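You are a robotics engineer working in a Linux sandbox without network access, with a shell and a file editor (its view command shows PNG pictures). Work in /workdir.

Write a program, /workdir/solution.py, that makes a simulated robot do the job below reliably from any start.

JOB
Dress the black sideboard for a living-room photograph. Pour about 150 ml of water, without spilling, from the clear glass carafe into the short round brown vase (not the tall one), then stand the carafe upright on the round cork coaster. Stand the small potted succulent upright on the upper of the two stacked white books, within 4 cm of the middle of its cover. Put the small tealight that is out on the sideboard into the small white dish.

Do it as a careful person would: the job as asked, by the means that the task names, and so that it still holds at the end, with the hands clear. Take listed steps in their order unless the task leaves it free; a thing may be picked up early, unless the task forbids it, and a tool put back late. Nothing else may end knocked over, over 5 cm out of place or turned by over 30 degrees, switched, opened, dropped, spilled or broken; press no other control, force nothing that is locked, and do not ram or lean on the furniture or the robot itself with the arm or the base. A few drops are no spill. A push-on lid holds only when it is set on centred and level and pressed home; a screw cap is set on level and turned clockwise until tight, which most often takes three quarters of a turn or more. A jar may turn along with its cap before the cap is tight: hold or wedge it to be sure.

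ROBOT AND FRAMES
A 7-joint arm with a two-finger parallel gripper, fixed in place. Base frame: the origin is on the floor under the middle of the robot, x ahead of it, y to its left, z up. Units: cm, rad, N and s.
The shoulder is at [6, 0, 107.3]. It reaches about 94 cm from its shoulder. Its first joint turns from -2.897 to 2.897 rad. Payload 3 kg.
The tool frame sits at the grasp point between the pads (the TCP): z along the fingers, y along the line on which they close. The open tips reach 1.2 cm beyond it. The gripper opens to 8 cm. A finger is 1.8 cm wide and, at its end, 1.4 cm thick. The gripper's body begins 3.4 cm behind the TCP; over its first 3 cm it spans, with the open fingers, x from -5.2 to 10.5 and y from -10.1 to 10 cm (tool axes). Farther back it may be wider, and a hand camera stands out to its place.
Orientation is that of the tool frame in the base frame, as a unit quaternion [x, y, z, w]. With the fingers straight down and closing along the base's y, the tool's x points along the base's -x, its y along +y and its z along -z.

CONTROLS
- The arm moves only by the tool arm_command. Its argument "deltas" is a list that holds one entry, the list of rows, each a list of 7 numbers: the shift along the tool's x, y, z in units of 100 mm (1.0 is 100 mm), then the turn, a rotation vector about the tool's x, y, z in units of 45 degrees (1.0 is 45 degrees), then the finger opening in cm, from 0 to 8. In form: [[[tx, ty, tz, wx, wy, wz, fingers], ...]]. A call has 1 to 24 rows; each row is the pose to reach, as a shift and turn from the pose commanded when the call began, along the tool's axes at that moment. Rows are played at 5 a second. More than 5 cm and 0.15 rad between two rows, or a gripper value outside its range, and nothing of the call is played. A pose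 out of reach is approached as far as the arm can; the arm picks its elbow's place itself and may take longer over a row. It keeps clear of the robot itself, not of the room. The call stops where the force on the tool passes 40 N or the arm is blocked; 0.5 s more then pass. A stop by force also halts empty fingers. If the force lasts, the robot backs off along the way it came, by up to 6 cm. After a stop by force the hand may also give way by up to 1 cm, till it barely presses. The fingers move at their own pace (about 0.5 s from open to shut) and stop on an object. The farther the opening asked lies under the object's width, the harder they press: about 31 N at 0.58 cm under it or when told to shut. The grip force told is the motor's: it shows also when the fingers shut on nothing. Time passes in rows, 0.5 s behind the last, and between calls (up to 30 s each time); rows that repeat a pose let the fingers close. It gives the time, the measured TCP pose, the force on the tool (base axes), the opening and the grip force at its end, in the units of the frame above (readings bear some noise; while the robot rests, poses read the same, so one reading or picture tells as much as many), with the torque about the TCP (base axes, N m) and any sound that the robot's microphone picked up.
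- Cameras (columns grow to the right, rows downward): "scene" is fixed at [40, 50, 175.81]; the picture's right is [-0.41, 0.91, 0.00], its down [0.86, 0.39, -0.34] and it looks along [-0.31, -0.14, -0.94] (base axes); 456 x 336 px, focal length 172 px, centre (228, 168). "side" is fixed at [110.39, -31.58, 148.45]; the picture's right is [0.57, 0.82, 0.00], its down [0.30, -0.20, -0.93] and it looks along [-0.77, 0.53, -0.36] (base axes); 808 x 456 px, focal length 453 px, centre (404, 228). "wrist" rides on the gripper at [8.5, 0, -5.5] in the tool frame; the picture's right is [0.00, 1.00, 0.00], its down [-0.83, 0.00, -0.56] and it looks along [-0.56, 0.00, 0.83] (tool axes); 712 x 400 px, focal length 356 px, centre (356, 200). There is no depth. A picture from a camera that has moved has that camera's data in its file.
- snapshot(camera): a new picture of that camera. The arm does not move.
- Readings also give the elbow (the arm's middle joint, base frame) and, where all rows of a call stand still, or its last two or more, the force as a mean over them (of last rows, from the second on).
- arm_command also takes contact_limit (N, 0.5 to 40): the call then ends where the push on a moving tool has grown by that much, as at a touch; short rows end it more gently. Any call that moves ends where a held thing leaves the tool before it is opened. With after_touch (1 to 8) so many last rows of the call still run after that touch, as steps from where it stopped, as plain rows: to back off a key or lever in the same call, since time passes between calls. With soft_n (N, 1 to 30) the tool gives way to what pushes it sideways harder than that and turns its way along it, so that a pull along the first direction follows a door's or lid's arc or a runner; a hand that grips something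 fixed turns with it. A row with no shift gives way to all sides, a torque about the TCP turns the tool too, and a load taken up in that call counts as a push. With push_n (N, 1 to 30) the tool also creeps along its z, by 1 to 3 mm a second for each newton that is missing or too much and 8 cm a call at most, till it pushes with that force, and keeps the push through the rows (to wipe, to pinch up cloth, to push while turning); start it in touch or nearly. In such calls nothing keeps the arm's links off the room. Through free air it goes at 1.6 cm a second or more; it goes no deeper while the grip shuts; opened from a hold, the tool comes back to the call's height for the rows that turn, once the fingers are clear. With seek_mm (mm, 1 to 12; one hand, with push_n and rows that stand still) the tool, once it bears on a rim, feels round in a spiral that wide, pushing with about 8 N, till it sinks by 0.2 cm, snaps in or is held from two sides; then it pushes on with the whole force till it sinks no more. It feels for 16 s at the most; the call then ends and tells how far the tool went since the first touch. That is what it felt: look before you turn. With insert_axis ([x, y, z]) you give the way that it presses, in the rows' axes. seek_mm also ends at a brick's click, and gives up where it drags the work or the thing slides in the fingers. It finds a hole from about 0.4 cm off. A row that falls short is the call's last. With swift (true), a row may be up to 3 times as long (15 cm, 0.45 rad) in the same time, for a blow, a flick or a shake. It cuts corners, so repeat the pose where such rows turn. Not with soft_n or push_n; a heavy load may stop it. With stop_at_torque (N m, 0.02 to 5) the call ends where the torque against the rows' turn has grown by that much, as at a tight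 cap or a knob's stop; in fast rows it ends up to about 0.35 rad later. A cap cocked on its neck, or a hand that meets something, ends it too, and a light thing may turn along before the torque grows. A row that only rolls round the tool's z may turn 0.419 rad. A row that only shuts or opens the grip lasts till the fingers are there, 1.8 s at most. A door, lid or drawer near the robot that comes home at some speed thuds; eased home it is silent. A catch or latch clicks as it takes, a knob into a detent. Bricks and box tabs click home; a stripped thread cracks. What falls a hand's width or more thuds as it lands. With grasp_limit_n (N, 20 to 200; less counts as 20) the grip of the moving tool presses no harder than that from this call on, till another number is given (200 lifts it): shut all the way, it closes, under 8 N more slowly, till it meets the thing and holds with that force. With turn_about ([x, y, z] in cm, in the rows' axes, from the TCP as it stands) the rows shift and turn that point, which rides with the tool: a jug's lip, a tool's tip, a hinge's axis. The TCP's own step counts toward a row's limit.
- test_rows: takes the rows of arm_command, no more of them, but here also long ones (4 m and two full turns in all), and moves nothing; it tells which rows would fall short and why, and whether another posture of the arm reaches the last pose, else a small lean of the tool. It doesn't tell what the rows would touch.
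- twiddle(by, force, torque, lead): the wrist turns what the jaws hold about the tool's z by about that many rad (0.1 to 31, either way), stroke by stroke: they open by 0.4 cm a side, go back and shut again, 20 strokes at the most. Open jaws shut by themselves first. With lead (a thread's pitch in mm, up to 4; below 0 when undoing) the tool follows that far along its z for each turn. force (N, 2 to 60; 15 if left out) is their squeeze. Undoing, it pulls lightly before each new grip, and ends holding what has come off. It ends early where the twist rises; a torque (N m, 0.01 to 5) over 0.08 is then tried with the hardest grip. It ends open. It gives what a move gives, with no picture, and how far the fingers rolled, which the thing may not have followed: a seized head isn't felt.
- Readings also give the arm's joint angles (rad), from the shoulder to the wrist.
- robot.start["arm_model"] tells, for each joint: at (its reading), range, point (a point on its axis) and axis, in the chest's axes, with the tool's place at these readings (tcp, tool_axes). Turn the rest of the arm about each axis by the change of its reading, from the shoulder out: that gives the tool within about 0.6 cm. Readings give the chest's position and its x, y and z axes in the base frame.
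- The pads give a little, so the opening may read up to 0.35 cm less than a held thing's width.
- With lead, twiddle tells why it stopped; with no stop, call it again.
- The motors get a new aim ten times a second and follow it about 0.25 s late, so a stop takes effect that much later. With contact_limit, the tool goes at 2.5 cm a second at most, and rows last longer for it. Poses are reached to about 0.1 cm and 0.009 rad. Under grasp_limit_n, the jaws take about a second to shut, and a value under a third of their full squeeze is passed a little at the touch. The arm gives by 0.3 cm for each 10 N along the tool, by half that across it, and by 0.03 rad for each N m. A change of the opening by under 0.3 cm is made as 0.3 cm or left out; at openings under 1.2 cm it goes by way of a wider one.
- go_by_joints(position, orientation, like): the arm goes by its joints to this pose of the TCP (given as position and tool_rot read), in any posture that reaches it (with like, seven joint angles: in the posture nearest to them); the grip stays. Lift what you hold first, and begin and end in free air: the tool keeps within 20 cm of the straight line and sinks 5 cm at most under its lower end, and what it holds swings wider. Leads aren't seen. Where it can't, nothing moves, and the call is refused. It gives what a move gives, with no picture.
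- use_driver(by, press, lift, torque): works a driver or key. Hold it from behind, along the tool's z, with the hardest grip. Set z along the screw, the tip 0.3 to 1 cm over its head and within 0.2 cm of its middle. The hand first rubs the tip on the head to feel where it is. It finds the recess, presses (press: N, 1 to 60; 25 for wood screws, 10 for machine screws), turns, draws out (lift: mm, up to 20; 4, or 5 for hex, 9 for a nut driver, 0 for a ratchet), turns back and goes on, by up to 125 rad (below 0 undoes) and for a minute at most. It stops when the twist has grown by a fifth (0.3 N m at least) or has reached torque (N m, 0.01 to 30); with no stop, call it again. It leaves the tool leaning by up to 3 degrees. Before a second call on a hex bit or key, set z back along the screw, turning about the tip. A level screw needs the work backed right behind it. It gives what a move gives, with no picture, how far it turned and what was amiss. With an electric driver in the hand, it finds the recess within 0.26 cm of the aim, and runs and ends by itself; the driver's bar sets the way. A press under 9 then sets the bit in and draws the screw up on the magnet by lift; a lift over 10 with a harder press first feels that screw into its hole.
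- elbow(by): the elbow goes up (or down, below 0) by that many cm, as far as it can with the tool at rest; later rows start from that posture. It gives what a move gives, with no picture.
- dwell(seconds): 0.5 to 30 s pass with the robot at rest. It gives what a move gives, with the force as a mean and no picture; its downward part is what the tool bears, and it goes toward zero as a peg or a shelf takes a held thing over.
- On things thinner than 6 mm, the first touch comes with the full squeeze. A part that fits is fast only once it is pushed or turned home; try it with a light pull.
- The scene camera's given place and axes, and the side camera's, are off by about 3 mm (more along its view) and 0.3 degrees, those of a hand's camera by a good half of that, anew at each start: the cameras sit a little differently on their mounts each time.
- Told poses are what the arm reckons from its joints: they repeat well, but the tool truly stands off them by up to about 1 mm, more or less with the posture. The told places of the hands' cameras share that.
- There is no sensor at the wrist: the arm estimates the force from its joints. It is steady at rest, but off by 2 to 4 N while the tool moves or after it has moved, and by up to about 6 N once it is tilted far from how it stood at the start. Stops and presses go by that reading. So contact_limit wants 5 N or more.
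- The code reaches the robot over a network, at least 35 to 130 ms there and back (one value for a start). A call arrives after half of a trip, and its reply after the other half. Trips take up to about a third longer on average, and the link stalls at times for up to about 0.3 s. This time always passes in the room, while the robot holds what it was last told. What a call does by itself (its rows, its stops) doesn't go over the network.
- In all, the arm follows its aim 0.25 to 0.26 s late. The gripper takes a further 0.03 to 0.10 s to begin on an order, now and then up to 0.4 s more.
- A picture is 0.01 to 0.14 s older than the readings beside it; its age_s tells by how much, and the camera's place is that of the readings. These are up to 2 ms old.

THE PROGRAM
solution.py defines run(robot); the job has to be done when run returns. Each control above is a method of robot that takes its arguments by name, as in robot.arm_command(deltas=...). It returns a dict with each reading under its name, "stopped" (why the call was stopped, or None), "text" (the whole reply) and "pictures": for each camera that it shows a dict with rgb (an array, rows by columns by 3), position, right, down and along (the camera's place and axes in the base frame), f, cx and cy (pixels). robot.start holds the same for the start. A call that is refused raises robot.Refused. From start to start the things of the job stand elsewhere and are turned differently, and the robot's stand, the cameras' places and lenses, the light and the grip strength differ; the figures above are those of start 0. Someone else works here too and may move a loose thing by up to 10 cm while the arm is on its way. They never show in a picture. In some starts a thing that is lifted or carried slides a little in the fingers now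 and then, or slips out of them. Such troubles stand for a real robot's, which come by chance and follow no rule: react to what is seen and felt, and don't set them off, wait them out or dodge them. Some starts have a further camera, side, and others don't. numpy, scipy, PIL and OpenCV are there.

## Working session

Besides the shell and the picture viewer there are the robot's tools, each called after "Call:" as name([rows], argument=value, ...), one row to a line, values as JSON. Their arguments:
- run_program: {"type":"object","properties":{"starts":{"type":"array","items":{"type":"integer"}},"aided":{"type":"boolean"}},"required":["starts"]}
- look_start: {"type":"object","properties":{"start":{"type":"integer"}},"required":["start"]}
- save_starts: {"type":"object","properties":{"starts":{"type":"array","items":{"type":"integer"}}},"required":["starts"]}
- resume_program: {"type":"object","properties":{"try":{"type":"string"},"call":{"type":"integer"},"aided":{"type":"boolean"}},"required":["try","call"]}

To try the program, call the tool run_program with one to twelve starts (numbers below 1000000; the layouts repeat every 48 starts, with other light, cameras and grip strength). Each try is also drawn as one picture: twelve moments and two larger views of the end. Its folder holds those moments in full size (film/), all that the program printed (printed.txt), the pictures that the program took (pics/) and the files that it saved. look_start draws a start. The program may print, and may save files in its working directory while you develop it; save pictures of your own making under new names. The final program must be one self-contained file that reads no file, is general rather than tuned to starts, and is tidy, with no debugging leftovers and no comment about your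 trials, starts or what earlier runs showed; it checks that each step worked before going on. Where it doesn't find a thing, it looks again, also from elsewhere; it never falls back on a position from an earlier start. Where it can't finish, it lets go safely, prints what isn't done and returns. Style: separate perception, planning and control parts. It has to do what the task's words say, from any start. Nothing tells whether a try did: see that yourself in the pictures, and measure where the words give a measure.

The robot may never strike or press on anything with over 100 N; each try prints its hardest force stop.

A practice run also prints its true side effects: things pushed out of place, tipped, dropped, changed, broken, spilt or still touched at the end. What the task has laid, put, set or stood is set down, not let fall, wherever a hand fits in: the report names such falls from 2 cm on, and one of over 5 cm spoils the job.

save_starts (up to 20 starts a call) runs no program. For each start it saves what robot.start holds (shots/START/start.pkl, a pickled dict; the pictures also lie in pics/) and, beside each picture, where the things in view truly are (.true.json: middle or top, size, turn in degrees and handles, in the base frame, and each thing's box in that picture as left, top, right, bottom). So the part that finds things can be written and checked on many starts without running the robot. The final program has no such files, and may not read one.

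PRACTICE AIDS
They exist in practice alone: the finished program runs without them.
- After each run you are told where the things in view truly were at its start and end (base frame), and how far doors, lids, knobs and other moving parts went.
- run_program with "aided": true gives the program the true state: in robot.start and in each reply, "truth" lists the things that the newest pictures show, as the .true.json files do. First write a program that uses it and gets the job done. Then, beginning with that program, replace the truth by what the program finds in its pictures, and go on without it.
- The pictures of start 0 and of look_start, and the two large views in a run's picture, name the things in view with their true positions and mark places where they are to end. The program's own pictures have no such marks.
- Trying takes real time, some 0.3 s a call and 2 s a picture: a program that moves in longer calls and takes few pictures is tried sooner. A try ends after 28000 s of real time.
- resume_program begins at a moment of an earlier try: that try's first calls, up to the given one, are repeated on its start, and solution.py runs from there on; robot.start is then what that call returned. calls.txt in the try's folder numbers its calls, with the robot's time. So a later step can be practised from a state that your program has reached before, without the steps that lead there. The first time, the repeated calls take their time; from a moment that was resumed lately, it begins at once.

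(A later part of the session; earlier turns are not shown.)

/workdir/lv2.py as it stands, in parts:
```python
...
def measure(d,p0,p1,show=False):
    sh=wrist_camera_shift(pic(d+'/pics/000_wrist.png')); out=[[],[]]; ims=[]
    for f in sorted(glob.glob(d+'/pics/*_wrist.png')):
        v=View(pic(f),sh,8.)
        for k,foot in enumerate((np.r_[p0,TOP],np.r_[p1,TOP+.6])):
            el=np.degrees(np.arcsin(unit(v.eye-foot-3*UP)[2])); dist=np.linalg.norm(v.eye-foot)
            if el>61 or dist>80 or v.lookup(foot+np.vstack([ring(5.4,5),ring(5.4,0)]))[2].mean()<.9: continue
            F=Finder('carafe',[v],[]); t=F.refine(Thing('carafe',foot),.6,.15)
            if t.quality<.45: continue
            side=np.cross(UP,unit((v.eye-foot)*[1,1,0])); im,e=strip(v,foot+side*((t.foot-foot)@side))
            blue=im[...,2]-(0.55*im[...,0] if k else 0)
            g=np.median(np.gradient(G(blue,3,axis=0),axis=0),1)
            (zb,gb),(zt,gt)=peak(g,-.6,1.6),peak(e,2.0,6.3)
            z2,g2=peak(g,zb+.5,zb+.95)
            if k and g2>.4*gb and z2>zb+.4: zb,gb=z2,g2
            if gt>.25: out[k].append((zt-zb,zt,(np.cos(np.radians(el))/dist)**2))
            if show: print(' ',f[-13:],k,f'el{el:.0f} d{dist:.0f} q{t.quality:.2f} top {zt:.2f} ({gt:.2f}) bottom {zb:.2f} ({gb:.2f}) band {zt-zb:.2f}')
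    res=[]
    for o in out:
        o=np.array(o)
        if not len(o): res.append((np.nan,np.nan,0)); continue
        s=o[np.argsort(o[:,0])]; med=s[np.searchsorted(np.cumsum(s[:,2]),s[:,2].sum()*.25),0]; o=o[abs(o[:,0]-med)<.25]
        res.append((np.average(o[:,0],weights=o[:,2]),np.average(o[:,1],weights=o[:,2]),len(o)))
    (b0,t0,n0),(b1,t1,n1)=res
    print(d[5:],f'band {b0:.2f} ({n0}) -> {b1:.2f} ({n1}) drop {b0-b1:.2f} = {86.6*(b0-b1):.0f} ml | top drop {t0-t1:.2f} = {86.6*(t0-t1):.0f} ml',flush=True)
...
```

Call:
run_program(starts=[149,150,151,152,153,154,155,156,157,158,159,160])

```text
start 149: the program ran to its end; ended at 373 s after 333 calls; force stops 0; side effects: none; picture: runs/026_start149/film.png
truly, at the start (base frame, cm): carafe middle [39.0, 48.9, 110.8], turned -148.0 degrees; round vase middle [7.1, 82.4, 106.7], turned -57.0 degrees; coaster middle [41.7, 29.5, 98.5], turned -48.0 degrees; succulent middle [60.1, 27.8, 103.4], turned -44.0 degrees; travel guide middle [17.2, 60.4, 102.7], turned -41.0 degrees; tealight middle [62.6, 6.8, 99.0], turned -49.0 degrees; trinket dish middle [55.9, 43.3, 99.4], turned -176.0 degrees
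truly, at the end (base frame, cm): carafe middle [41.8, 29.2, 111.4], turned -165.0 degrees; round vase middle [7.1, 82.4, 106.7], turned -57.0 degrees; coaster middle [41.6, 29.5, 98.5], turned -48.0 degrees; succulent middle [17.2, 60.0, 109.4], turned 67.0 degrees; travel guide middle [17.2, 60.4, 102.7], turned -41.0 degrees; tealight middle [55.9, 43.0, 99.8], turned -44.0 degrees; trinket dish middle [55.9, 43.3, 99.4], turned -176.0 degrees
truly, parts that move: travel guide cover turns from 0 (shut) to 178 (open) degrees: -0 at the start, -0 to -0 on the way, -0 at the end; gardening book cover turns from 0 (shut) to 178 (open) degrees: -0 at the start, -0 to -0 on the way, -0 at the end; top drawer slides from 0 (shut) to 300 (open) mm: 0 at the start, 0 to 0 on the way, 0 at the end; radio volume knob turns from 0 (shut) to 270 (open) degrees: 0 at the start, 0 to 0 on the way, 0 at the end; radio tuning knob turns from 0 (shut) to 270 (open) degrees: 0 at the start, 0 to 0 on the way, 0 at the end
Setback: the succulent is not where it was.
Setback: there is no free way to the tealight.
Done, with about 152 ml poured.

start 150: the program ran to its end; ended at 312 s after 268 calls; force stops 0; side effects: none; picture: runs/026_start150/film.png
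truly, at the start (base frame, cm): carafe middle [45.3, 3.2, 110.8], turned -102.0 degrees; round vase middle [53.8, 59.4, 106.7], turned -104.0 degrees; coaster middle [63.6, 10.2, 98.5], turned 94.0 degrees; succulent middle [45.7, -11.1, 103.4], turned -21.0 degrees; travel guide middle [58.7, 35.0, 102.7], turned -86.0 degrees; tealight middle [53.6, -25.0, 99.0], turned -149.0 degrees; trinket dish middle [71.8, -4.9, 99.4], turned 118.0 degrees
truly, at the end (base frame, cm): carafe middle [63.6, 10.3, 111.4], turned -46.0 degrees; round vase middle [53.8, 59.4, 106.7], turned -104.0 degrees; coaster middle [63.6, 10.2, 98.5], turned 94.0 degrees; succulent middle [58.6, 35.3, 109.4], turned 13.0 degrees; travel guide middle [58.7, 35.0, 102.7], turned -86.0 degrees; tealight middle [71.7, -5.1, 99.8], turned -64.0 degrees; trinket dish middle [71.8, -4.9, 99.4], turned 118.0 degrees
truly, parts that move: travel guide cover turns from 0 (shut) to 178 (open) degrees: -0 at the start, -0 to -0 on the way, -0 at the end; gardening book cover turns from 0 (shut) to 178 (open) degrees: -0 at the start, -0 to -0 on the way, -0 at the end; top drawer slides from 0 (shut) to 300 (open) mm: 0 at the start, 0 to 0 on the way, 0 at the end; radio volume knob turns from 0 (shut) to 270 (open) degrees: 0 at the start, 0 to 0 on the way, 0 at the end; radio tuning knob turns from 0 (shut) to 270 (open) degrees: 0 at the start, 0 to 0 on the way, 0 at the end
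Done, with about 149 ml poured.

start 151: the program ran to its end; ended at 290 s after 239 calls; force stops 0; side effects: none; picture: runs/026_start151/film.png
truly, at the start (base frame, cm): carafe middle [34.6, 32.6, 110.8], turned 151.0 degrees; round vase middle [13.7, 76.1, 106.7], turned -43.0 degrees; coaster middle [48.0, 44.1, 98.5], turned 61.0 degrees; succulent middle [46.5, 19.2, 103.4], turned 81.0 degrees; travel guide middle [23.2, 54.4, 102.7], turned -41.0 degrees; tealight middle [67.0, 1.8, 99.0], turned 132.0 degrees; trinket dish middle [60.1, 28.8, 99.4], turned -162.0 degrees; travel guide cover middle [23.4, 54.7, 104.0], turned to -0.0 degrees (shut 0.0, open 178.0)
truly, at the end (base frame, cm): carafe middle [48.0, 44.2, 111.4], turned 169.0 degrees; round vase middle [13.7, 76.1, 106.7], turned -43.0 degrees; coaster middle [47.9, 44.1, 98.5], turned 61.0 degrees; succulent middle [23.1, 54.5, 109.4], turned 98.0 degrees; travel guide middle [23.2, 54.4, 102.7], turned -41.0 degrees; tealight middle [60.2, 28.7, 99.8], turned 143.0 degrees; trinket dish middle [60.1, 28.8, 99.4], turned -162.0 degrees
truly, parts that move: travel guide cover turns from 0 (shut) to 178 (open) degrees: -0 at the start, -0 to -0 on the way, -0 at the end; gardening book cover turns from 0 (shut) to 178 (open) degrees: -0 at the start, -0 to -0 on the way, -0 at the end; top drawer slides from 0 (shut) to 300 (open) mm: 0 at the start, 0 to 0 on the way, 0 at the end; radio volume knob turns from 0 (shut) to 270 (open) degrees: 0 at the start, 0 to 0 on the way, 0 at the end; radio tuning knob turns from 0 (shut) to 270 (open) degrees: 0 at the start, 0 to 0 on the way, 0 at the end
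Done, with about 165 ml poured.

start 152: the program ran to its end; ended at 309 s after 255 calls; force stops 0; side effects: none; picture: runs/026_start152/film.png
truly, at the start (base frame, cm): carafe middle [30.9, 39.1, 110.8], turned 58.0 degrees; round vase middle [9.8, 91.1, 106.7], turned -145.0 degrees; coaster middle [45.7, 55.1, 98.5], turned -17.0 degrees; succulent middle [46.7, 35.1, 103.4], turned -24.0 degrees; travel guide middle [17.9, 67.4, 102.7], turned -41.0 degrees; tealight middle [44.6, 18.9, 99.0], turned -109.0 degrees; trinket dish middle [56.1, 25.5, 99.4], turned 135.0 degrees
truly, at the end (base frame, cm): carafe middle [46.4, 55.1, 111.4], turned 67.0 degrees; round vase middle [9.8, 91.1, 106.7], turned -145.0 degrees; coaster middle [45.7, 55.1, 98.5], turned -17.0 degrees; succulent middle [18.2, 67.9, 109.4], turned -15.0 degrees; travel guide middle [17.9, 67.4, 102.7], turned -41.0 degrees; tealight middle [56.1, 25.4, 99.8], turned -123.0 degrees; trinket dish middle [56.1, 25.5, 99.4], turned 135.0 degrees
truly, parts that move: travel guide cover turns from 0 (shut) to 178 (open) degrees: -0 at the start, -0 to -0 on the way, -0 at the end; gardening book cover turns from 0 (shut) to 178 (open) degrees: -0 at the start, -0 to -0 on the way, -0 at the end; top drawer slides from 0 (shut) to 300 (open) mm: 0 at the start, 0 to 0 on the way, 0 at the end; radio volume knob turns from 0 (shut) to 270 (open) degrees: 0 at the start, 0 to 0 on the way, 0 at the end; radio tuning knob turns from 0 (shut) to 270 (open) degrees: 0 at the start, 0 to 0 on the way, 0 at the end
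Done, with about 151 ml poured.

start 153: the program ran to its end; ended at 280 s after 226 calls; force stops 0; side effects: none; picture: runs/026_start153/film.png
truly, at the start (base frame, cm): carafe middle [47.0, 30.1, 110.8], turned -135.0 degrees; round vase middle [14.7, 81.2, 106.7], turned 139.0 degrees; coaster middle [55.3, 43.3, 98.5], turned 12.0 degrees; succulent middle [57.4, 20.1, 103.4], turned -166.0 degrees; travel guide middle [20.1, 50.4, 102.7], turned -41.0 degrees; tealight middle [65.3, 7.1, 99.0], turned 139.0 degrees; trinket dish middle [69.7, 28.2, 99.4], turned 25.0 degrees
truly, at the end (base frame, cm): carafe middle [55.4, 42.5, 111.4], turned -86.0 degrees; round vase middle [14.7, 81.2, 106.7], turned 139.0 degrees; coaster middle [55.3, 43.3, 98.5], turned 12.0 degrees; succulent middle [20.1, 50.3, 109.4], turned -112.0 degrees; travel guide middle [20.1, 50.4, 102.7], turned -41.0 degrees; tealight middle [69.7, 28.1, 99.8], turned 101.0 degrees; trinket dish middle [69.7, 28.2, 99.4], turned 25.0 degrees
truly, parts that move: travel guide cover turns from 0 (shut) to 178 (open) degrees: -0 at the start, -0 to -0 on the way, -0 at the end; gardening book cover turns from 0 (shut) to 178 (open) degrees: -0 at the start, -0 to -0 on the way, -0 at the end; top drawer slides from 0 (shut) to 300 (open) mm: 0 at the start, 0 to 0 on the way, 0 at the end; radio volume knob turns from 0 (shut) to 270 (open) degrees: 0 at the start, 0 to 0 on the way, 0 at the end; radio tuning knob turns from 0 (shut) to 270 (open) degrees: 0 at the start, 0 to 0 on the way, 0 at the end
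Done, with about 152 ml poured.

start 154: the program ran to its end; ended at 329 s after 294 calls; force stops 0; side effects: none; picture: runs/026_start154/film.png
truly, at the start (base frame, cm): carafe middle [32.0, 38.7, 110.8], turned 19.0 degrees; round vase middle [5.0, 90.4, 106.7], turned -143.0 degrees; coaster middle [44.0, 58.1, 98.5], turned 56.0 degrees; succulent middle [53.1, 26.2, 103.4], turned -36.0 degrees; travel guide middle [20.3, 69.7, 102.7], turned -41.0 degrees; tealight middle [65.6, 44.2, 99.0], turned 112.0 degrees; trinket dish middle [52.1, 47.6, 99.4], turned -135.0 degrees
truly, at the end (base frame, cm): carafe middle [44.0, 58.2, 111.4], turned 10.0 degrees; round vase middle [5.0, 90.4, 106.7], turned -143.0 degrees; coaster middle [44.0, 58.1, 98.5], turned 56.0 degrees; succulent middle [20.0, 69.9, 109.4], turned -1.0 degrees; travel guide middle [20.3, 69.7, 102.7], turned -41.0 degrees; tealight middle [52.1, 47.5, 99.8], turned -178.0 degrees; trinket dish middle [52.1, 47.6, 99.4], turned -135.0 degrees
truly, parts that move: radio volume knob turns from 0 (shut) to 270 (open) degrees: 0 at the start, 0 to 0 on the way, 0 at the end; radio tuning knob turns from 0 (shut) to 270 (open) degrees: 0 at the start, 0 to 0 on the way, 0 at the end; travel guide cover turns from 0 (shut) to 178 (open) degrees: -0 at the start, -0 to -0 on the way, -0 at the end; gardening book cover turns from 0 (shut) to 178 (open) degrees: -0 at the start, -0 to -0 on the way, -0 at the end; top drawer slides from 0 (shut) to 300 (open) mm: 0 at the start, 0 to 0 on the way, 0 at the end
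Done, with about 150 ml poured.

start 155: the program ran to its end; ended at 309 s after 261 calls; force stops 0; side effects: none; picture: runs/026_start155/film.png
truly, at the start (base frame, cm): carafe middle [29.4, 32.0, 110.8], turned -130.0 degrees; round vase middle [-0.5, 79.0, 106.7], turned -46.0 degrees; coaster middle [39.9, 49.2, 98.5], turned 45.0 degrees; succulent middle [38.9, 18.7, 103.4], turned -151.0 degrees; travel guide middle [12.9, 57.6, 102.7], turned -41.0 degrees; tealight middle [51.5, 2.8, 99.0], turned -45.0 degrees; trinket dish middle [49.9, 38.9, 99.4], turned 92.0 degrees; travel guide cover middle [13.1, 57.9, 104.0], turned to -0.0 degrees (shut 0.0, open 178.0)
truly, at the end (base frame, cm): carafe middle [40.2, 49.2, 111.4], turned -69.0 degrees; round vase middle [-0.5, 79.0, 106.7], turned -46.0 degrees; coaster middle [39.9, 49.2, 98.5], turned 45.0 degrees; succulent middle [13.0, 57.7, 109.4], turned -128.0 degrees; travel guide middle [12.9, 57.6, 102.7], turned -41.0 degrees; tealight middle [50.2, 38.9, 99.8], turned -51.0 degrees; trinket dish middle [49.9, 38.9, 99.4], turned 92.0 degrees
truly, parts that move: travel guide cover turns from 0 (shut) to 178 (open) degrees: -0 at the start, -0 to -0 on the way, -0 at the end; gardening book cover turns from 0 (shut) to 178 (open) degrees: -0 at the start, -0 to -0 on the way, -0 at the end; top drawer slides from 0 (shut) to 300 (open) mm: 0 at the start, 0 to 0 on the way, 0 at the end; radio volume knob turns from 0 (shut) to 270 (open) degrees: 0 at the start, 0 to 0 on the way, 0 at the end; radio tuning knob turns from 0 (shut) to 270 (open) degrees: 0 at the start, 0 to 0 on the way, 0 at the end
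Done, with about 152 ml poured.

start 156: the program ran to its end; ended at 344 s after 292 calls; force stops 0; side effects: none; picture: runs/026_start156/film.png
truly, at the start (base frame, cm): carafe middle [45.0, 10.2, 110.8], turned 0.0 degrees; round vase middle [52.0, 59.0, 106.7], turned -19.0 degrees; coaster middle [63.0, 10.2, 98.5], turned 0.0 degrees; succulent middle [51.4, -6.1, 103.4], turned 176.0 degrees; travel guide middle [49.9, 35.2, 102.7], turned -86.0 degrees; tealight middle [36.9, -27.4, 99.0], turned 176.0 degrees; trinket dish middle [69.3, -7.8, 99.4], turned -36.0 degrees
truly, at the end (base frame, cm): carafe middle [62.5, 9.6, 111.4], turned 19.0 degrees; round vase middle [52.0, 59.0, 106.7], turned -19.0 degrees; coaster middle [63.0, 10.2, 98.5], turned 0.0 degrees; succulent middle [50.0, 35.0, 109.4], turned -168.0 degrees; travel guide middle [49.9, 35.2, 102.7], turned -86.0 degrees; tealight middle [69.5, -7.8, 99.8], turned -6.0 degrees; trinket dish middle [69.3, -7.8, 99.4], turned -36.0 degrees
truly, parts that move: travel guide cover turns from 0 (shut) to 178 (open) degrees: -0 at the start, -0 to -0 on the way, -0 at the end; gardening book cover turns from 0 (shut) to 178 (open) degrees: -0 at the start, -0 to -0 on the way, -0 at the end; top drawer slides from 0 (shut) to 300 (open) mm: 0 at the start, 0 to 0 on the way, 0 at the end; radio volume knob turns from 0 (shut) to 270 (open) degrees: 0 at the start, 0 to 0 on the way, 0 at the end; radio tuning knob turns from 0 (shut) to 270 (open) degrees: 0 at the start, 0 to 0 on the way, 0 at the end
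Setback: the carafe slid in the fingers.
Done, with about 151 ml poured.

start 157: the program ran to its end; ended at 326 s after 275 calls; force stops 0; side effects: none; picture: runs/026_start157/film.png
truly, at the start (base frame, cm): carafe middle [44.0, 10.5, 110.8], turned -122.0 degrees; round vase middle [59.4, 64.2, 106.7], turned 96.0 degrees; coaster middle [65.5, 11.6, 98.5], turned -109.0 degrees; succulent middle [56.7, -7.5, 103.4], turned -1.0 degrees; travel guide middle [54.9, 40.9, 102.7], turned -86.0 degrees; tealight middle [43.5, -21.3, 99.0], turned 22.0 degrees; trinket dish middle [70.2, -8.2, 99.4], turned 37.0 degrees; travel guide cover middle [55.2, 40.9, 104.0], turned to -0.0 degrees (shut 0.0, open 178.0)
truly, at the end (base frame, cm): carafe middle [65.6, 11.6, 111.4], turned -94.0 degrees; round vase middle [59.4, 64.2, 106.7], turned 96.0 degrees; coaster middle [65.5, 11.6, 98.5], turned -109.0 degrees; succulent middle [54.8, 41.5, 109.4], turned 18.0 degrees; travel guide middle [54.9, 40.9, 102.7], turned -86.0 degrees; tealight middle [70.1, -8.2, 99.8], turned -6.0 degrees; trinket dish middle [70.2, -8.2, 99.4], turned 37.0 degrees
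truly, parts that move: travel guide cover turns from 0 (shut) to 178 (open) degrees: -0 at the start, -0 to -0 on the way, -0 at the end; gardening book cover turns from 0 (shut) to 178 (open) degrees: -0 at the start, -0 to -0 on the way, -0 at the end; top drawer slides from 0 (shut) to 300 (open) mm: 0 at the start, 0 to 0 on the way, 0 at the end; radio volume knob turns from 0 (shut) to 270 (open) degrees: 0 at the start, 0 to 0 on the way, 0 at the end; radio tuning knob turns from 0 (shut) to 270 (open) degrees: 0 at the start, 0 to 0 on the way, 0 at the end
Setback: the tealight slipped out of the fingers.
Done, with about 150 ml poured.

start 158: the program ran to its end; ended at 333 s after 298 calls; force stops 0; side effects: none; picture: runs/026_start158/film.png
truly, at the start (base frame, cm): carafe middle [49.0, 11.4, 110.8], turned 160.0 degrees; round vase middle [50.9, 66.9, 106.7], turned 22.0 degrees; coaster middle [68.0, 17.6, 98.5], turned 0.0 degrees; succulent middle [57.6, -8.9, 103.4], turned 80.0 degrees; travel guide middle [54.9, 42.6, 102.7], turned -86.0 degrees; tealight middle [45.2, -23.5, 99.0], turned 14.0 degrees; trinket dish middle [73.4, 1.8, 99.4], turned 69.0 degrees
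truly, at the end (base frame, cm): carafe middle [68.1, 17.8, 111.4], turned 138.0 degrees; round vase middle [50.9, 66.9, 106.7], turned 22.0 degrees; coaster middle [68.0, 17.6, 98.5], turned 0.0 degrees; succulent middle [54.8, 42.6, 109.4], turned -165.0 degrees; travel guide middle [54.9, 42.6, 102.7], turned -86.0 degrees; tealight middle [73.2, 1.6, 99.8], turned -28.0 degrees; trinket dish middle [73.4, 1.8, 99.4], turned 69.0 degrees
truly, parts that move: travel guide cover turns from 0 (shut) to 178 (open) degrees: -0 at the start, -0 to -0 on the way, -0 at the end; gardening book cover turns from 0 (shut) to 178 (open) degrees: -0 at the start, -0 to -0 on the way, -0 at the end; radio volume knob turns from 0 (shut) to 270 (open) degrees: 0 at the start, 0 to 0 on the way, 0 at the end; radio tuning knob turns from 0 (shut) to 270 (open) degrees: 0 at the start, 0 to 0 on the way, 0 at the end; top drawer slides from 0 (shut) to 300 (open) mm: 0 at the start, 0 to 0 on the way, 0 at the end
Setback: the succulent slipped out of the fingers.
Setback: the succulent moved.
Setback: the succulent is not where it was.
Done, with about 151 ml poured.

start 159: the program ran to its end; ended at 284 s after 241 calls; force stops 0; side effects: none; picture: runs/026_start159/film.png
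truly, at the start (base frame, cm): carafe middle [55.0, 12.4, 110.8], turned 0.0 degrees; round vase middle [56.8, 60.9, 106.7], turned -1.0 degrees; coaster middle [73.0, 12.4, 98.5], turned 0.0 degrees; succulent middle [53.0, -0.6, 103.4], turned 171.0 degrees; travel guide middle [59.9, 37.4, 102.7], turned -86.0 degrees; tealight middle [48.2, -15.5, 99.0], turned 21.0 degrees; trinket dish middle [79.4, -7.2, 99.4], turned -156.0 degrees
truly, at the end (base frame, cm): carafe middle [73.4, 12.4, 111.4], turned -33.0 degrees; round vase middle [56.8, 60.9, 106.7], turned -1.0 degrees; coaster middle [73.0, 12.4, 98.5], turned 0.0 degrees; succulent middle [59.9, 37.4, 109.4], turned -123.0 degrees; travel guide middle [59.9, 37.4, 102.7], turned -86.0 degrees; tealight middle [79.2, -7.3, 99.8], turned 20.0 degrees; trinket dish middle [79.4, -7.2, 99.4], turned -156.0 degrees
truly, parts that move: travel guide cover turns from 0 (shut) to 178 (open) degrees: -0 at the start, -0 to -0 on the way, -0 at the end; gardening book cover turns from 0 (shut) to 178 (open) degrees: -0 at the start, -0 to -0 on the way, -0 at the end; radio volume knob turns from 0 (shut) to 270 (open) degrees: 0 at the start, 0 to 0 on the way, 0 at the end; top drawer slides from 0 (shut) to 300 (open) mm: 0 at the start, 0 to 0 on the way, 0 at the end; radio tuning knob turns from 0 (shut) to 270 (open) degrees: 0 at the start, 0 to 0 on the way, 0 at the end
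Done, with about 154 ml poured.

start 160: the program ran to its end; ended at 293 s after 258 calls; force stops 0; side effects: none; picture: runs/026_start160/film.png
truly, at the start (base frame, cm): carafe middle [45.0, 13.5, 110.8], turned 0.0 degrees; round vase middle [45.5, 63.3, 106.7], turned 87.0 degrees; coaster middle [63.0, 13.5, 98.5], turned 0.0 degrees; succulent middle [39.4, -3.4, 103.4], turned -153.0 degrees; travel guide middle [49.9, 38.5, 102.7], turned -86.0 degrees; tealight middle [38.1, -30.3, 99.0], turned 7.0 degrees; trinket dish middle [64.8, -6.9, 99.4], turned 84.0 degrees
truly, at the end (base frame, cm): carafe middle [62.9, 13.9, 111.4], turned -37.0 degrees; round vase middle [45.5, 63.3, 106.7], turned 87.0 degrees; coaster middle [63.0, 13.5, 98.5], turned 0.0 degrees; succulent middle [49.8, 38.7, 109.4], turned -91.0 degrees; travel guide middle [49.9, 38.5, 102.7], turned -86.0 degrees; tealight middle [64.7, -6.8, 99.8], turned -2.0 degrees; trinket dish middle [64.8, -6.9, 99.4], turned 84.0 degrees
truly, parts that move: travel guide cover turns from 0 (shut) to 178 (open) degrees: -0 at the start, -0 to -0 on the way, -0 at the end; gardening book cover turns from 0 (shut) to 178 (open) degrees: -0 at the start, -0 to -0 on the way, -0 at the end; radio volume knob turns from 0 (shut) to 270 (open) degrees: 0 at the start, 0 to 0 on the way, 0 at the end; radio tuning knob turns from 0 (shut) to 270 (open) degrees: 0 at the start, 0 to 0 on the way, 0 at the end; top drawer slides from 0 (shut) to 300 (open) mm: 0 at the start, 0 to 0 on the way, 0 at the end
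Done, with about 150 ml poured.
```

```bash
cd /workdir && export OMP_NUM_THREADS=1 OPENBLAS_NUM_THREADS=1 && sed -i 's/if gt>.25: out/if gt>.2 and gb>.4: out/' lv2.py && python3 lv2.py t149:39.0,48.9,41.8,29.2 t150:45.3,3.2,63.6,10.3 t151:34.6,32.6,48.0,44.2 t152:30.9,39.1,46.4,55.1 t153:47.0,30.1,55.4,42.5 t154:32.0,38.7,44.0,58.2 t155:29.4,32.0,40.2,49.2 t156:45.0,10.2,62.5,9.6 t157:44.0,10.5,65.6,11.6 t158:49.0,11.4,68.1,17.8 t159:55.0,12.4,73.4,12.4 t160:45.0,13.5,62.9,13.9 t143:33.0,34.4,43.4,52.9 t132:39.8,15.3,50.5,34.3
```

```text
026_start149 band 3.93 (5) -> nan (0) drop nan = nan ml | top drop nan = nan ml
026_start150 band 3.75 (6) -> 1.99 (6) drop 1.75 = 152 ml | top drop 1.90 = 164 ml
026_start151 band 4.18 (5) -> 2.22 (8) drop 1.96 = 169 ml | top drop 1.57 = 136 ml
026_start152 band 4.60 (4) -> 2.78 (7) drop 1.83 = 158 ml | top drop 1.50 = 130 ml
026_start153 band 4.64 (5) -> 3.01 (10) drop 1.63 = 141 ml | top drop 1.78 = 154 ml
026_start154 band 4.14 (5) -> 2.40 (8) drop 1.74 = 150 ml | top drop 1.62 = 141 ml
026_start155 band 4.68 (3) -> 2.75 (6) drop 1.94 = 168 ml | top drop 1.77 = 153 ml
026_start156 band 4.24 (5) -> 2.51 (8) drop 1.74 = 150 ml | top drop 1.64 = 142 ml
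026_start157 band 3.86 (2) -> 2.26 (12) drop 1.61 = 139 ml | top drop 1.47 = 128 ml
026_start158 band 3.95 (8) -> 2.06 (10) drop 1.89 = 164 ml | top drop 1.94 = 168 ml
026_start159 band 3.73 (5) -> 2.04 (13) drop 1.69 = 146 ml | top drop 1.48 = 128 ml
026_start160 band 3.58 (4) -> 1.67 (7) drop 1.90 = 165 ml | top drop 1.91 = 166 ml
025_start143 band 3.81 (3) -> 2.06 (8) drop 1.75 = 152 ml | top drop 1.82 = 157 ml
025_start132 band 3.90 (2) -> 2.05 (8) drop 1.85 = 160 ml | top drop 1.52 = 131 ml
```

Call:
run_program(starts=[161,162,163,164,165,166,167,168,169,170,171,172])

```text
start 161: the program ran to its end; ended at 286 s after 247 calls; force stops 0; side effects: none; picture: runs/027_start161/film.png
truly, at the start (base frame, cm): carafe middle [44.8, 36.6, 110.8], turned -96.0 degrees; round vase middle [23.5, 83.7, 106.7], turned -124.0 degrees; coaster middle [55.7, 55.3, 98.5], turned 76.0 degrees; succulent middle [60.5, 23.1, 103.4], turned -128.0 degrees; travel guide middle [29.5, 55.1, 102.7], turned -41.0 degrees; tealight middle [69.2, 4.0, 99.0], turned 128.0 degrees; trinket dish middle [75.9, 31.1, 99.4], turned -67.0 degrees
truly, at the end (base frame, cm): carafe middle [55.9, 55.5, 111.4], turned -64.0 degrees; round vase middle [23.5, 83.7, 106.7], turned -125.0 degrees; coaster middle [55.7, 55.3, 98.5], turned 76.0 degrees; succulent middle [29.5, 55.3, 109.4], turned -69.0 degrees; travel guide middle [29.5, 55.1, 102.7], turned -41.0 degrees; tealight middle [75.9, 31.0, 99.8], turned 119.0 degrees; trinket dish middle [75.9, 31.1, 99.4], turned -67.0 degrees
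truly, parts that move: travel guide cover turns from 0 (shut) to 178 (open) degrees: -0 at the start, -0 to -0 on the way, -0 at the end; gardening book cover turns from 0 (shut) to 178 (open) degrees: -0 at the start, -0 to -0 on the way, -0 at the end; top drawer slides from 0 (shut) to 300 (open) mm: 0 at the start, 0 to 0 on the way, 0 at the end; radio volume knob turns from 0 (shut) to 270 (open) degrees: 0 at the start, 0 to 0 on the way, 0 at the end; radio tuning knob turns from 0 (shut) to 270 (open) degrees: 0 at the start, 0 to 0 on the way, 0 at the end
Done, with about 153 ml poured.

start 162: the program ran to its end; ended at 529 s after 426 calls; force stops 0; side effects: none; picture: runs/027_start162/film.png
truly, at the start (base frame, cm): carafe middle [51.6, 32.5, 110.8], turned -21.0 degrees; round vase middle [7.2, 75.4, 106.7], turned 130.0 degrees; coaster middle [63.5, 49.1, 98.5], turned -172.0 degrees; succulent middle [64.6, 9.6, 103.4], turned 2.0 degrees; travel guide middle [24.4, 60.3, 102.7], turned -41.0 degrees; tealight middle [54.9, 16.1, 99.0], turned -67.0 degrees; trinket dish middle [67.1, 27.8, 99.4], turned -135.0 degrees
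truly, at the end (base frame, cm): carafe middle [63.2, 49.0, 111.4], turned -39.0 degrees; round vase middle [7.2, 75.4, 106.7], turned 130.0 degrees; coaster middle [63.5, 49.2, 98.5], turned -172.0 degrees; succulent middle [24.4, 60.4, 109.4], turned 65.0 degrees; travel guide middle [24.4, 60.3, 102.7], turned -41.0 degrees; tealight middle [67.0, 28.0, 99.8], turned -90.0 degrees; trinket dish middle [67.1, 27.8, 99.4], turned -135.0 degrees
truly, parts that move: travel guide cover turns from 0 (shut) to 178 (open) degrees: -0 at the start, -0 to -0 on the way, -0 at the end; gardening book cover turns from 0 (shut) to 178 (open) degrees: -0 at the start, -0 to -0 on the way, -0 at the end; radio volume knob turns from 0 (shut) to 270 (open) degrees: 0 at the start, 0 to 0 on the way, 0 at the end; radio tuning knob turns from 0 (shut) to 270 (open) degrees: 0 at the start, 0 to 0 on the way, 0 at the end; top drawer slides from 0 (shut) to 300 (open) mm: 0 at the start, 0 to 0 on the way, 0 at the end
Setback: the carafe slid in the fingers.
Setback: the carafe slid in the fingers.
Setback: the carafe slid in the fingers.
Done, with about 160 ml poured.

start 163: the program ran to its end; ended at 308 s after 253 calls; force stops 0; side effects: none; picture: runs/027_start163/film.png
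truly, at the start (base frame, cm): carafe middle [50.0, 13.9, 110.8], turned 0.0 degrees; round vase middle [68.0, 64.4, 106.7], turned 83.0 degrees; coaster middle [68.0, 13.9, 98.5], turned 0.0 degrees; succulent middle [51.0, -28.3, 103.4], turned 110.0 degrees; travel guide middle [54.9, 38.9, 102.7], turned -86.0 degrees; tealight middle [52.3, -17.7, 99.0], turned -28.0 degrees; trinket dish middle [69.1, -1.0, 99.4], turned 104.0 degrees
truly, at the end (base frame, cm): carafe middle [68.1, 13.8, 111.4], turned 18.0 degrees; round vase middle [68.0, 64.4, 106.7], turned 83.0 degrees; coaster middle [68.0, 13.9, 98.5], turned 0.0 degrees; succulent middle [55.0, 38.9, 109.4], turned 135.0 degrees; travel guide middle [54.9, 38.9, 102.7], turned -86.0 degrees; tealight middle [69.1, -1.1, 99.8], turned 156.0 degrees; trinket dish middle [69.1, -1.0, 99.4], turned 104.0 degrees
truly, parts that move: travel guide cover turns from 0 (shut) to 178 (open) degrees: -0 at the start, -0 to -0 on the way, -0 at the end; gardening book cover turns from 0 (shut) to 178 (open) degrees: -0 at the start, -0 to -0 on the way, -0 at the end; top drawer slides from 0 (shut) to 300 (open) mm: 0 at the start, 0 to 0 on the way, 0 at the end; radio volume knob turns from 0 (shut) to 270 (open) degrees: 0 at the start, 0 to 0 on the way, 0 at the end; radio tuning knob turns from 0 (shut) to 270 (open) degrees: 0 at the start, 0 to 0 on the way, 0 at the end
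Done, with about 150 ml poured.

start 164: the program ran to its end; ended at 283 s after 241 calls; force stops 0; side effects: none; picture: runs/027_start164/film.png
truly, at the start (base frame, cm): carafe middle [39.2, 27.8, 110.8], turned 119.0 degrees; round vase middle [10.5, 66.3, 106.7], turned -35.0 degrees; coaster middle [59.3, 42.1, 98.5], turned 136.0 degrees; succulent middle [55.9, 11.6, 103.4], turned -63.0 degrees; travel guide middle [27.3, 50.3, 102.7], turned -41.0 degrees; tealight middle [56.8, 24.4, 99.0], turned 34.0 degrees; trinket dish middle [69.1, 27.6, 99.4], turned -22.0 degrees
truly, at the end (base frame, cm): carafe middle [59.3, 42.3, 111.4], turned 58.0 degrees; round vase middle [10.5, 66.3, 106.7], turned -35.0 degrees; coaster middle [59.2, 42.1, 98.5], turned 136.0 degrees; succulent middle [27.2, 50.4, 109.4], turned -24.0 degrees; travel guide middle [27.3, 50.3, 102.7], turned -41.0 degrees; tealight middle [69.1, 27.5, 99.8], turned 62.0 degrees; trinket dish middle [69.1, 27.6, 99.4], turned -22.0 degrees
truly, parts that move: travel guide cover turns from 0 (shut) to 178 (open) degrees: -0 at the start, -0 to -0 on the way, -0 at the end; gardening book cover turns from 0 (shut) to 178 (open) degrees: -0 at the start, -0 to -0 on the way, -0 at the end; top drawer slides from 0 (shut) to 300 (open) mm: 0 at the start, 0 to 0 on the way, 0 at the end; radio volume knob turns from 0 (shut) to 270 (open) degrees: 0 at the start, 0 to 0 on the way, 0 at the end; radio tuning knob turns from 0 (shut) to 270 (open) degrees: 0 at the start, 0 to 0 on the way, 0 at the end
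Done, with about 150 ml poured.

start 165: the program ran to its end; ended at 382 s after 304 calls; force stops 0; side effects: none; picture: runs/027_start165/film.png
truly, at the start (base frame, cm): carafe middle [29.0, 25.2, 110.8], turned -37.0 degrees; round vase middle [-1.6, 62.3, 106.7], turned 27.0 degrees; coaster middle [41.0, 40.4, 98.5], turned -163.0 degrees; succulent middle [47.4, 11.0, 103.4], turned 101.0 degrees; travel guide middle [20.7, 49.8, 102.7], turned -41.0 degrees; tealight middle [50.9, 23.0, 99.0], turned -71.0 degrees; trinket dish middle [62.4, 36.5, 99.4], turned 132.0 degrees; travel guide cover middle [20.9, 50.1, 104.0], turned to -0.0 degrees (shut 0.0, open 178.0); gardening book cover middle [20.9, 50.1, 101.0], turned to -0.0 degrees (shut 0.0, open 178.0); gardening book middle [20.7, 49.8, 99.7], turned -45.0 degrees
truly, at the end (base frame, cm): carafe middle [41.9, 40.7, 111.4], turned -53.0 degrees; round vase middle [-1.6, 62.3, 106.7], turned 27.0 degrees; coaster middle [40.8, 40.3, 98.5], turned -163.0 degrees; succulent middle [20.7, 49.7, 109.4], turned 145.0 degrees; travel guide middle [20.7, 49.8, 102.7], turned -41.0 degrees; tealight middle [62.0, 35.6, 99.8], turned -36.0 degrees; trinket dish middle [62.4, 36.5, 99.4], turned 132.0 degrees
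truly, parts that move: travel guide cover turns from 0 (shut) to 178 (open) degrees: -0 at the start, -0 to -0 on the way, -0 at the end; gardening book cover turns from 0 (shut) to 178 (open) degrees: -0 at the start, -0 to -0 on the way, -0 at the end; radio volume knob turns from 0 (shut) to 270 (open) degrees: 0 at the start, 0 to 0 on the way, 0 at the end; radio tuning knob turns from 0 (shut) to 270 (open) degrees: 0 at the start, 0 to 0 on the way, 0 at the end
Setback: the carafe slid in the fingers.
Done, with about 156 ml poured.

start 166: the program ran to its end; ended at 326 s after 270 calls; force stops 0; side effects: none; picture: runs/027_start166/film.png
truly, at the start (base frame, cm): carafe middle [55.9, 7.6, 110.8], turned 112.0 degrees; round vase middle [53.1, 58.8, 106.7], turned -8.0 degrees; coaster middle [71.7, 10.6, 98.5], turned 65.0 degrees; succulent middle [43.4, -19.2, 103.4], turned -140.0 degrees; travel guide middle [62.8, 35.0, 102.7], turned -86.0 degrees; tealight middle [68.4, -19.8, 99.0], turned -53.0 degrees; trinket dish middle [71.1, -8.7, 99.4], turned 110.0 degrees; travel guide cover middle [63.1, 35.0, 104.0], turned to -0.0 degrees (shut 0.0, open 178.0)
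truly, at the end (base frame, cm): carafe middle [71.8, 10.5, 111.4], turned 94.0 degrees; round vase middle [53.1, 58.8, 106.7], turned -9.0 degrees; coaster middle [71.7, 10.6, 98.5], turned 65.0 degrees; succulent middle [62.4, 34.5, 109.4], turned -126.0 degrees; travel guide middle [62.8, 35.0, 102.7], turned -86.0 degrees; tealight middle [62.9, -3.6, 99.8], turned 5.0 degrees; trinket dish middle [63.1, -3.6, 99.4], turned 113.0 degrees
truly, parts that move: travel guide cover turns from 0 (shut) to 178 (open) degrees: -0 at the start, -0 to -0 on the way, -0 at the end; gardening book cover turns from 0 (shut) to 178 (open) degrees: -0 at the start, -0 to -0 on the way, -0 at the end; radio volume knob turns from 0 (shut) to 270 (open) degrees: 0 at the start, 0 to 0 on the way, 0 at the end; radio tuning knob turns from 0 (shut) to 270 (open) degrees: 0 at the start, 0 to 0 on the way, 0 at the end; top drawer slides from 0 (shut) to 300 (open) mm: 0 at the start, 0 to 0 on the way, 0 at the end
Setback: the dish moved.
Done, with about 158 ml poured.

start 167: the program ran to its end; ended at 327 s after 297 calls; force stops 0; side effects: none; picture: runs/027_start167/film.png
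truly, at the start (base frame, cm): carafe middle [31.6, 32.2, 110.8], turned 31.0 degrees; round vase middle [5.2, 80.8, 106.7], turned -31.0 degrees; coaster middle [48.4, 53.5, 98.5], turned 135.0 degrees; succulent middle [52.8, 13.6, 103.4], turned -17.0 degrees; travel guide middle [21.5, 63.9, 102.7], turned -41.0 degrees; tealight middle [44.1, 36.4, 99.0], turned -174.0 degrees; trinket dish middle [58.4, 43.3, 99.4], turned 15.0 degrees
truly, at the end (base frame, cm): carafe middle [48.6, 53.2, 111.4], turned 95.0 degrees; round vase middle [5.2, 80.8, 106.7], turned -31.0 degrees; coaster middle [48.3, 53.5, 98.5], turned 135.0 degrees; succulent middle [21.6, 64.1, 109.4], turned 13.0 degrees; travel guide middle [21.5, 63.9, 102.7], turned -41.0 degrees; tealight middle [58.3, 43.0, 99.8], turned 180.0 degrees; trinket dish middle [58.4, 43.3, 99.4], turned 15.0 degrees
truly, parts that move: travel guide cover turns from 0 (shut) to 178 (open) degrees: -0 at the start, -0 to -0 on the way, -0 at the end; gardening book cover turns from 0 (shut) to 178 (open) degrees: -0 at the start, -0 to -0 on the way, -0 at the end; top drawer slides from 0 (shut) to 300 (open) mm: 0 at the start, 0 to 0 on the way, 0 at the end; radio volume knob turns from 0 (shut) to 270 (open) degrees: 0 at the start, 0 to 0 on the way, 0 at the end; radio tuning knob turns from 0 (shut) to 270 (open) degrees: 0 at the start, 0 to 0 on the way, 0 at the end
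Done, with about 170 ml poured.

start 168: the program ran to its end; ended at 344 s after 277 calls; force stops 0; side effects: none; picture: runs/027_start168/film.png
truly, at the start (base frame, cm): carafe middle [58.3, 27.9, 110.8], turned -132.0 degrees; round vase middle [18.2, 70.2, 106.7], turned -136.0 degrees; coaster middle [62.9, 45.5, 98.5], turned -130.0 degrees; succulent middle [69.4, 13.9, 103.4], turned 132.0 degrees; travel guide middle [32.2, 52.4, 102.7], turned -41.0 degrees; tealight middle [88.5, -2.2, 99.0], turned 93.0 degrees; trinket dish middle [74.7, 33.2, 99.4], turned -47.0 degrees
truly, at the end (base frame, cm): carafe middle [63.2, 45.2, 111.4], turned -85.0 degrees; round vase middle [18.2, 70.2, 106.7], turned -136.0 degrees; coaster middle [62.9, 45.5, 98.5], turned -130.0 degrees; succulent middle [32.3, 52.6, 109.4], turned -162.0 degrees; travel guide middle [32.2, 52.4, 102.7], turned -41.0 degrees; tealight middle [74.4, 32.7, 99.8], turned 105.0 degrees; trinket dish middle [74.7, 33.2, 99.4], turned -48.0 degrees
truly, parts that move: radio volume knob turns from 0 (shut) to 270 (open) degrees: 0 at the start, 0 to 0 on the way, 0 at the end; radio tuning knob turns from 0 (shut) to 270 (open) degrees: 0 at the start, 0 to 0 on the way, 0 at the end; travel guide cover turns from 0 (shut) to 178 (open) degrees: -0 at the start, -0 to -0 on the way, -0 at the end; gardening book cover turns from 0 (shut) to 178 (open) degrees: -0 at the start, -0 to -0 on the way, -0 at the end; top drawer slides from 0 (shut) to 300 (open) mm: 0 at the start, 0 to 0 on the way, 0 at the end
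Done, with about 151 ml poured.

start 169: the program ran to its end; ended at 343 s after 276 calls; force stops 0; side effects: none; picture: runs/027_start169/film.png
truly, at the start (base frame, cm): carafe middle [43.2, -0.2, 110.8], turned 171.0 degrees; round vase middle [46.6, 54.5, 106.7], turned -176.0 degrees; coaster middle [63.0, 4.7, 98.5], turned 0.0 degrees; succulent middle [41.6, -25.6, 103.4], turned 150.0 degrees; travel guide middle [49.9, 29.7, 102.7], turned -86.0 degrees; tealight middle [40.5, -45.9, 99.0], turned 10.0 degrees; trinket dish middle [63.4, -8.9, 99.4], turned -113.0 degrees; travel guide cover middle [50.2, 29.7, 104.0], turned to -0.0 degrees (shut 0.0, open 178.0); gardening book cover middle [50.2, 29.7, 101.0], turned to -0.0 degrees (shut 0.0, open 178.0); gardening book middle [49.8, 29.7, 99.7], turned -90.0 degrees
truly, at the end (base frame, cm): carafe middle [62.7, 4.4, 111.4], turned 117.0 degrees; round vase middle [46.6, 54.5, 106.7], turned -176.0 degrees; coaster middle [63.0, 4.7, 98.5], turned 0.0 degrees; succulent middle [49.8, 29.2, 109.4], turned -171.0 degrees; travel guide middle [49.9, 29.7, 102.7], turned -86.0 degrees; tealight middle [62.8, -9.4, 99.8], turned 24.0 degrees; trinket dish middle [63.3, -9.0, 99.4], turned -113.0 degrees
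truly, parts that move: travel guide cover turns from 0 (shut) to 178 (open) degrees: -0 at the start, -0 to -0 on the way, -0 at the end; gardening book cover turns from 0 (shut) to 178 (open) degrees: -0 at the start, -0 to -0 on the way, -0 at the end; radio volume knob turns from 0 (shut) to 270 (open) degrees: 0 at the start, 0 to 0 on the way, 0 at the end; radio tuning knob turns from 0 (shut) to 270 (open) degrees: 0 at the start, 0 to 0 on the way, 0 at the end; top drawer slides from 0 (shut) to 300 (open) mm: 0 at the start, 0 to 0 on the way, 0 at the end
Done, with about 148 ml poured.

start 170: the program ran to its end; ended at 310 s after 269 calls; force stops 0; side effects: none; picture: runs/027_start170/film.png
truly, at the start (base frame, cm): carafe middle [32.0, 29.6, 110.8], turned 140.0 degrees; round vase middle [5.0, 66.3, 106.7], turned 47.0 degrees; coaster middle [53.2, 47.8, 98.5], turned 105.0 degrees; succulent middle [47.7, 17.8, 103.4], turned 80.0 degrees; travel guide middle [24.2, 53.4, 102.7], turned -41.0 degrees; tealight middle [78.1, -0.7, 99.0], turned -2.0 degrees; trinket dish middle [69.1, 31.0, 99.4], turned 178.0 degrees
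truly, at the end (base frame, cm): carafe middle [52.8, 48.0, 111.4], turned 110.0 degrees; round vase middle [5.0, 66.3, 106.7], turned 47.0 degrees; coaster middle [53.2, 47.8, 98.5], turned 105.0 degrees; succulent middle [24.0, 53.5, 109.4], turned 144.0 degrees; travel guide middle [24.2, 53.4, 102.7], turned -41.0 degrees; tealight middle [69.1, 31.1, 99.8], turned -5.0 degrees; trinket dish middle [69.1, 31.0, 99.4], turned 178.0 degrees
truly, parts that move: travel guide cover turns from 0 (shut) to 178 (open) degrees: -0 at the start, -0 to -0 on the way, -0 at the end; gardening book cover turns from 0 (shut) to 178 (open) degrees: -0 at the start, -0 to -0 on the way, -0 at the end; top drawer slides from 0 (shut) to 300 (open) mm: 0 at the start, 0 to 0 on the way, 0 at the end; radio volume knob turns from 0 (shut) to 270 (open) degrees: 0 at the start, 0 to 0 on the way, 0 at the end; radio tuning knob turns from 0 (shut) to 270 (open) degrees: 0 at the start, 0 to 0 on the way, 0 at the end
Done, with about 158 ml poured.

start 171: the program ran to its end; ended at 319 s after 265 calls; force stops 0; side effects: none; picture: runs/027_start171/film.png
truly, at the start (base frame, cm): carafe middle [39.2, 35.1, 110.8], turned 17.0 degrees; round vase middle [18.3, 76.7, 106.7], turned 34.0 degrees; coaster middle [46.3, 55.9, 98.5], turned -96.0 degrees; succulent middle [53.3, 25.5, 103.4], turned 153.0 degrees; travel guide middle [26.1, 51.5, 102.7], turned -41.0 degrees; tealight middle [64.6, 21.0, 99.0], turned -89.0 degrees; trinket dish middle [69.1, 32.0, 99.4], turned 153.0 degrees
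truly, at the end (base frame, cm): carafe middle [46.1, 55.3, 111.4], turned 49.0 degrees; round vase middle [18.3, 76.7, 106.7], turned 34.0 degrees; coaster middle [46.4, 55.9, 98.5], turned -96.0 degrees; succulent middle [25.7, 51.5, 109.4], turned -166.0 degrees; travel guide middle [26.1, 51.5, 102.7], turned -41.0 degrees; tealight middle [68.6, 32.0, 99.8], turned 23.0 degrees; trinket dish middle [69.1, 32.1, 99.4], turned 153.0 degrees
truly, parts that move: travel guide cover turns from 0 (shut) to 178 (open) degrees: -0 at the start, -0 to -0 on the way, -0 at the end; gardening book cover turns from 0 (shut) to 178 (open) degrees: -0 at the start, -0 to -0 on the way, -0 at the end; top drawer slides from 0 (shut) to 300 (open) mm: 0 at the start, 0 to 0 on the way, 0 at the end; radio volume knob turns from 0 (shut) to 270 (open) degrees: 0 at the start, 0 to 0 on the way, 0 at the end; radio tuning knob turns from 0 (shut) to 270 (open) degrees: 0 at the start, 0 to 0 on the way, 0 at the end
Done, with about 154 ml poured.

start 172: the program ran to its end; ended at 357 s after 306 calls; force stops 0; side effects: none; picture: runs/027_start172/film.png
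truly, at the start (base frame, cm): carafe middle [25.9, 37.8, 110.8], turned 45.0 degrees; round vase middle [12.0, 85.5, 106.7], turned 46.0 degrees; coaster middle [46.4, 47.8, 98.5], turned 4.0 degrees; succulent middle [32.9, 23.8, 103.4], turned 161.0 degrees; travel guide middle [11.7, 58.9, 102.7], turned -41.0 degrees; tealight middle [46.4, 14.0, 99.0], turned -133.0 degrees; trinket dish middle [59.7, 38.7, 99.4], turned 13.0 degrees
truly, at the end (base frame, cm): carafe middle [46.5, 47.6, 111.4], turned 67.0 degrees; round vase middle [12.0, 85.5, 106.7], turned 46.0 degrees; coaster middle [46.4, 47.8, 98.5], turned 4.0 degrees; succulent middle [12.2, 59.1, 109.4], turned -172.0 degrees; travel guide middle [11.7, 58.9, 102.7], turned -41.0 degrees; tealight middle [59.7, 38.5, 99.8], turned -133.0 degrees; trinket dish middle [59.7, 38.7, 99.4], turned 13.0 degrees
truly, parts that move: radio volume knob turns from 0 (shut) to 270 (open) degrees: 0 at the start, 0 to 0 on the way, 0 at the end; radio tuning knob turns from 0 (shut) to 270 (open) degrees: 0 at the start, 0 to 0 on the way, 0 at the end; travel guide cover turns from 0 (shut) to 178 (open) degrees: -0 at the start, -0 to -0 on the way, -0 at the end; gardening book cover turns from 0 (shut) to 178 (open) degrees: -0 at the start, -0 to -0 on the way, -0 at the end; top drawer slides from 0 (shut) to 300 (open) mm: 0 at the start, 0 to 0 on the way, 0 at the end
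Setback: there is no free way to the carafe.
Done, with about 155 ml poured.
```

```bash
cd /workdir && export OMP_NUM_THREADS=1 OPENBLAS_NUM_THREADS=1 && python3 lv2.py t161:44.8,36.6,55.9,55.5 t162:51.6,32.5,63.2,49.0 t163:50.0,13.9,68.1,13.8 t164:39.2,27.8,59.3,42.3 t165:29.0,25.2,41.9,40.7 t166:55.9,7.6,71.8,10.5 t167:31.6,32.2,48.6,53.2 t168:58.3,27.9,63.2,45.2 t169:43.2,-0.2,62.7,4.4 t170:32.0,29.6,52.8,48.0 t171:39.2,35.1,46.1,55.3 t172:25.9,37.8,46.5,47.6
sed 's/if el>61 or dist>80/if el>70 or dist>90/; s/mean()<.9: continue/mean()<.7: continue/' lv2.py > lv2b.py; V=1 python3 lv2b.py t149:39.0,48.9,41.8,29.2
```

```text
027_start161 band 3.90 (6) -> 2.29 (7) drop 1.62 = 140 ml | top drop 1.66 = 144 ml
027_start162 band 3.97 (5) -> 1.82 (5) drop 2.14 = 186 ml | top drop 1.85 = 160 ml
027_start163 band 3.98 (5) -> 2.32 (8) drop 1.66 = 144 ml | top drop 1.81 = 157 ml
027_start164 band 3.57 (3) -> 1.82 (6) drop 1.75 = 152 ml | top drop 1.49 = 129 ml
027_start165 band 4.08 (2) -> 2.17 (7) drop 1.91 = 166 ml | top drop 1.44 = 125 ml
027_start166 band 3.46 (6) -> 1.70 (11) drop 1.76 = 153 ml | top drop 2.08 = 180 ml
027_start167 band 4.19 (2) -> 1.85 (11) drop 2.35 = 203 ml | top drop 1.91 = 166 ml
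027_start168 band 4.15 (4) -> 2.35 (4) drop 1.80 = 156 ml | top drop 1.92 = 166 ml
027_start169 band 3.64 (4) -> 1.96 (5) drop 1.67 = 145 ml | top drop 1.74 = 151 ml
027_start170 band 3.60 (3) -> 1.58 (4) drop 2.02 = 175 ml | top drop 1.98 = 171 ml
027_start171 band 4.50 (5) -> 2.63 (7) drop 1.87 = 162 ml | top drop 2.02 = 175 ml
027_start172 band 4.05 (3) -> 1.99 (5) drop 2.06 = 179 ml | top drop 1.13 = 97 ml
  000_wrist.png 0 el53 d59 q0.64 top 4.12 (0.51) bottom 0.06 (1.93) band 4.07
  003_wrist.png 0 el51 d70 q0.63 top 4.30 (0.50) bottom 0.31 (1.95) band 3.99
  005_wrist.png 0 el54 d67 q0.64 top 3.92 (0.40) bottom -0.11 (1.49) band 4.02
  008_wrist.png 0 el47 d74 q0.57 top 4.21 (0.45) bottom 0.29 (2.02) band 3.93
  030_wrist.png 0 el39 d35 q0.52 top 4.58 (0.49) bottom 0.66 (3.76) band 3.92
  033_wrist.png 0 el50 d40 q0.52 top 4.50 (0.44) bottom 0.61 (2.56) band 3.89
  036_wrist.png 0 el50 d40 q0.51 top 4.50 (0.44) bottom 0.62 (2.82) band 3.88
  280_wrist.png 1 el61 d56 q0.60 top 1.93 (0.31) bottom 0.19 (0.16) band 1.74
  298_wrist.png 1 el46 d48 q0.61 top 2.51 (0.39) bottom 0.48 (0.75) band 2.03
  312_wrist.png 1 el41 d47 q0.63 top 2.61 (0.35) bottom 0.53 (0.89) band 2.09
  352_wrist.png 1 el62 d61 q0.56 top 1.89 (0.32) bottom -0.66 (0.40) band 2.55
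  354_wrist.png 1 el62 d61 q0.56 top 1.94 (0.36) bottom -0.26 (0.29) band 2.19
026_start149 band 3.93 (7) -> 2.06 (2) drop 1.87 = 162 ml | top drop 1.87 = 162 ml
```

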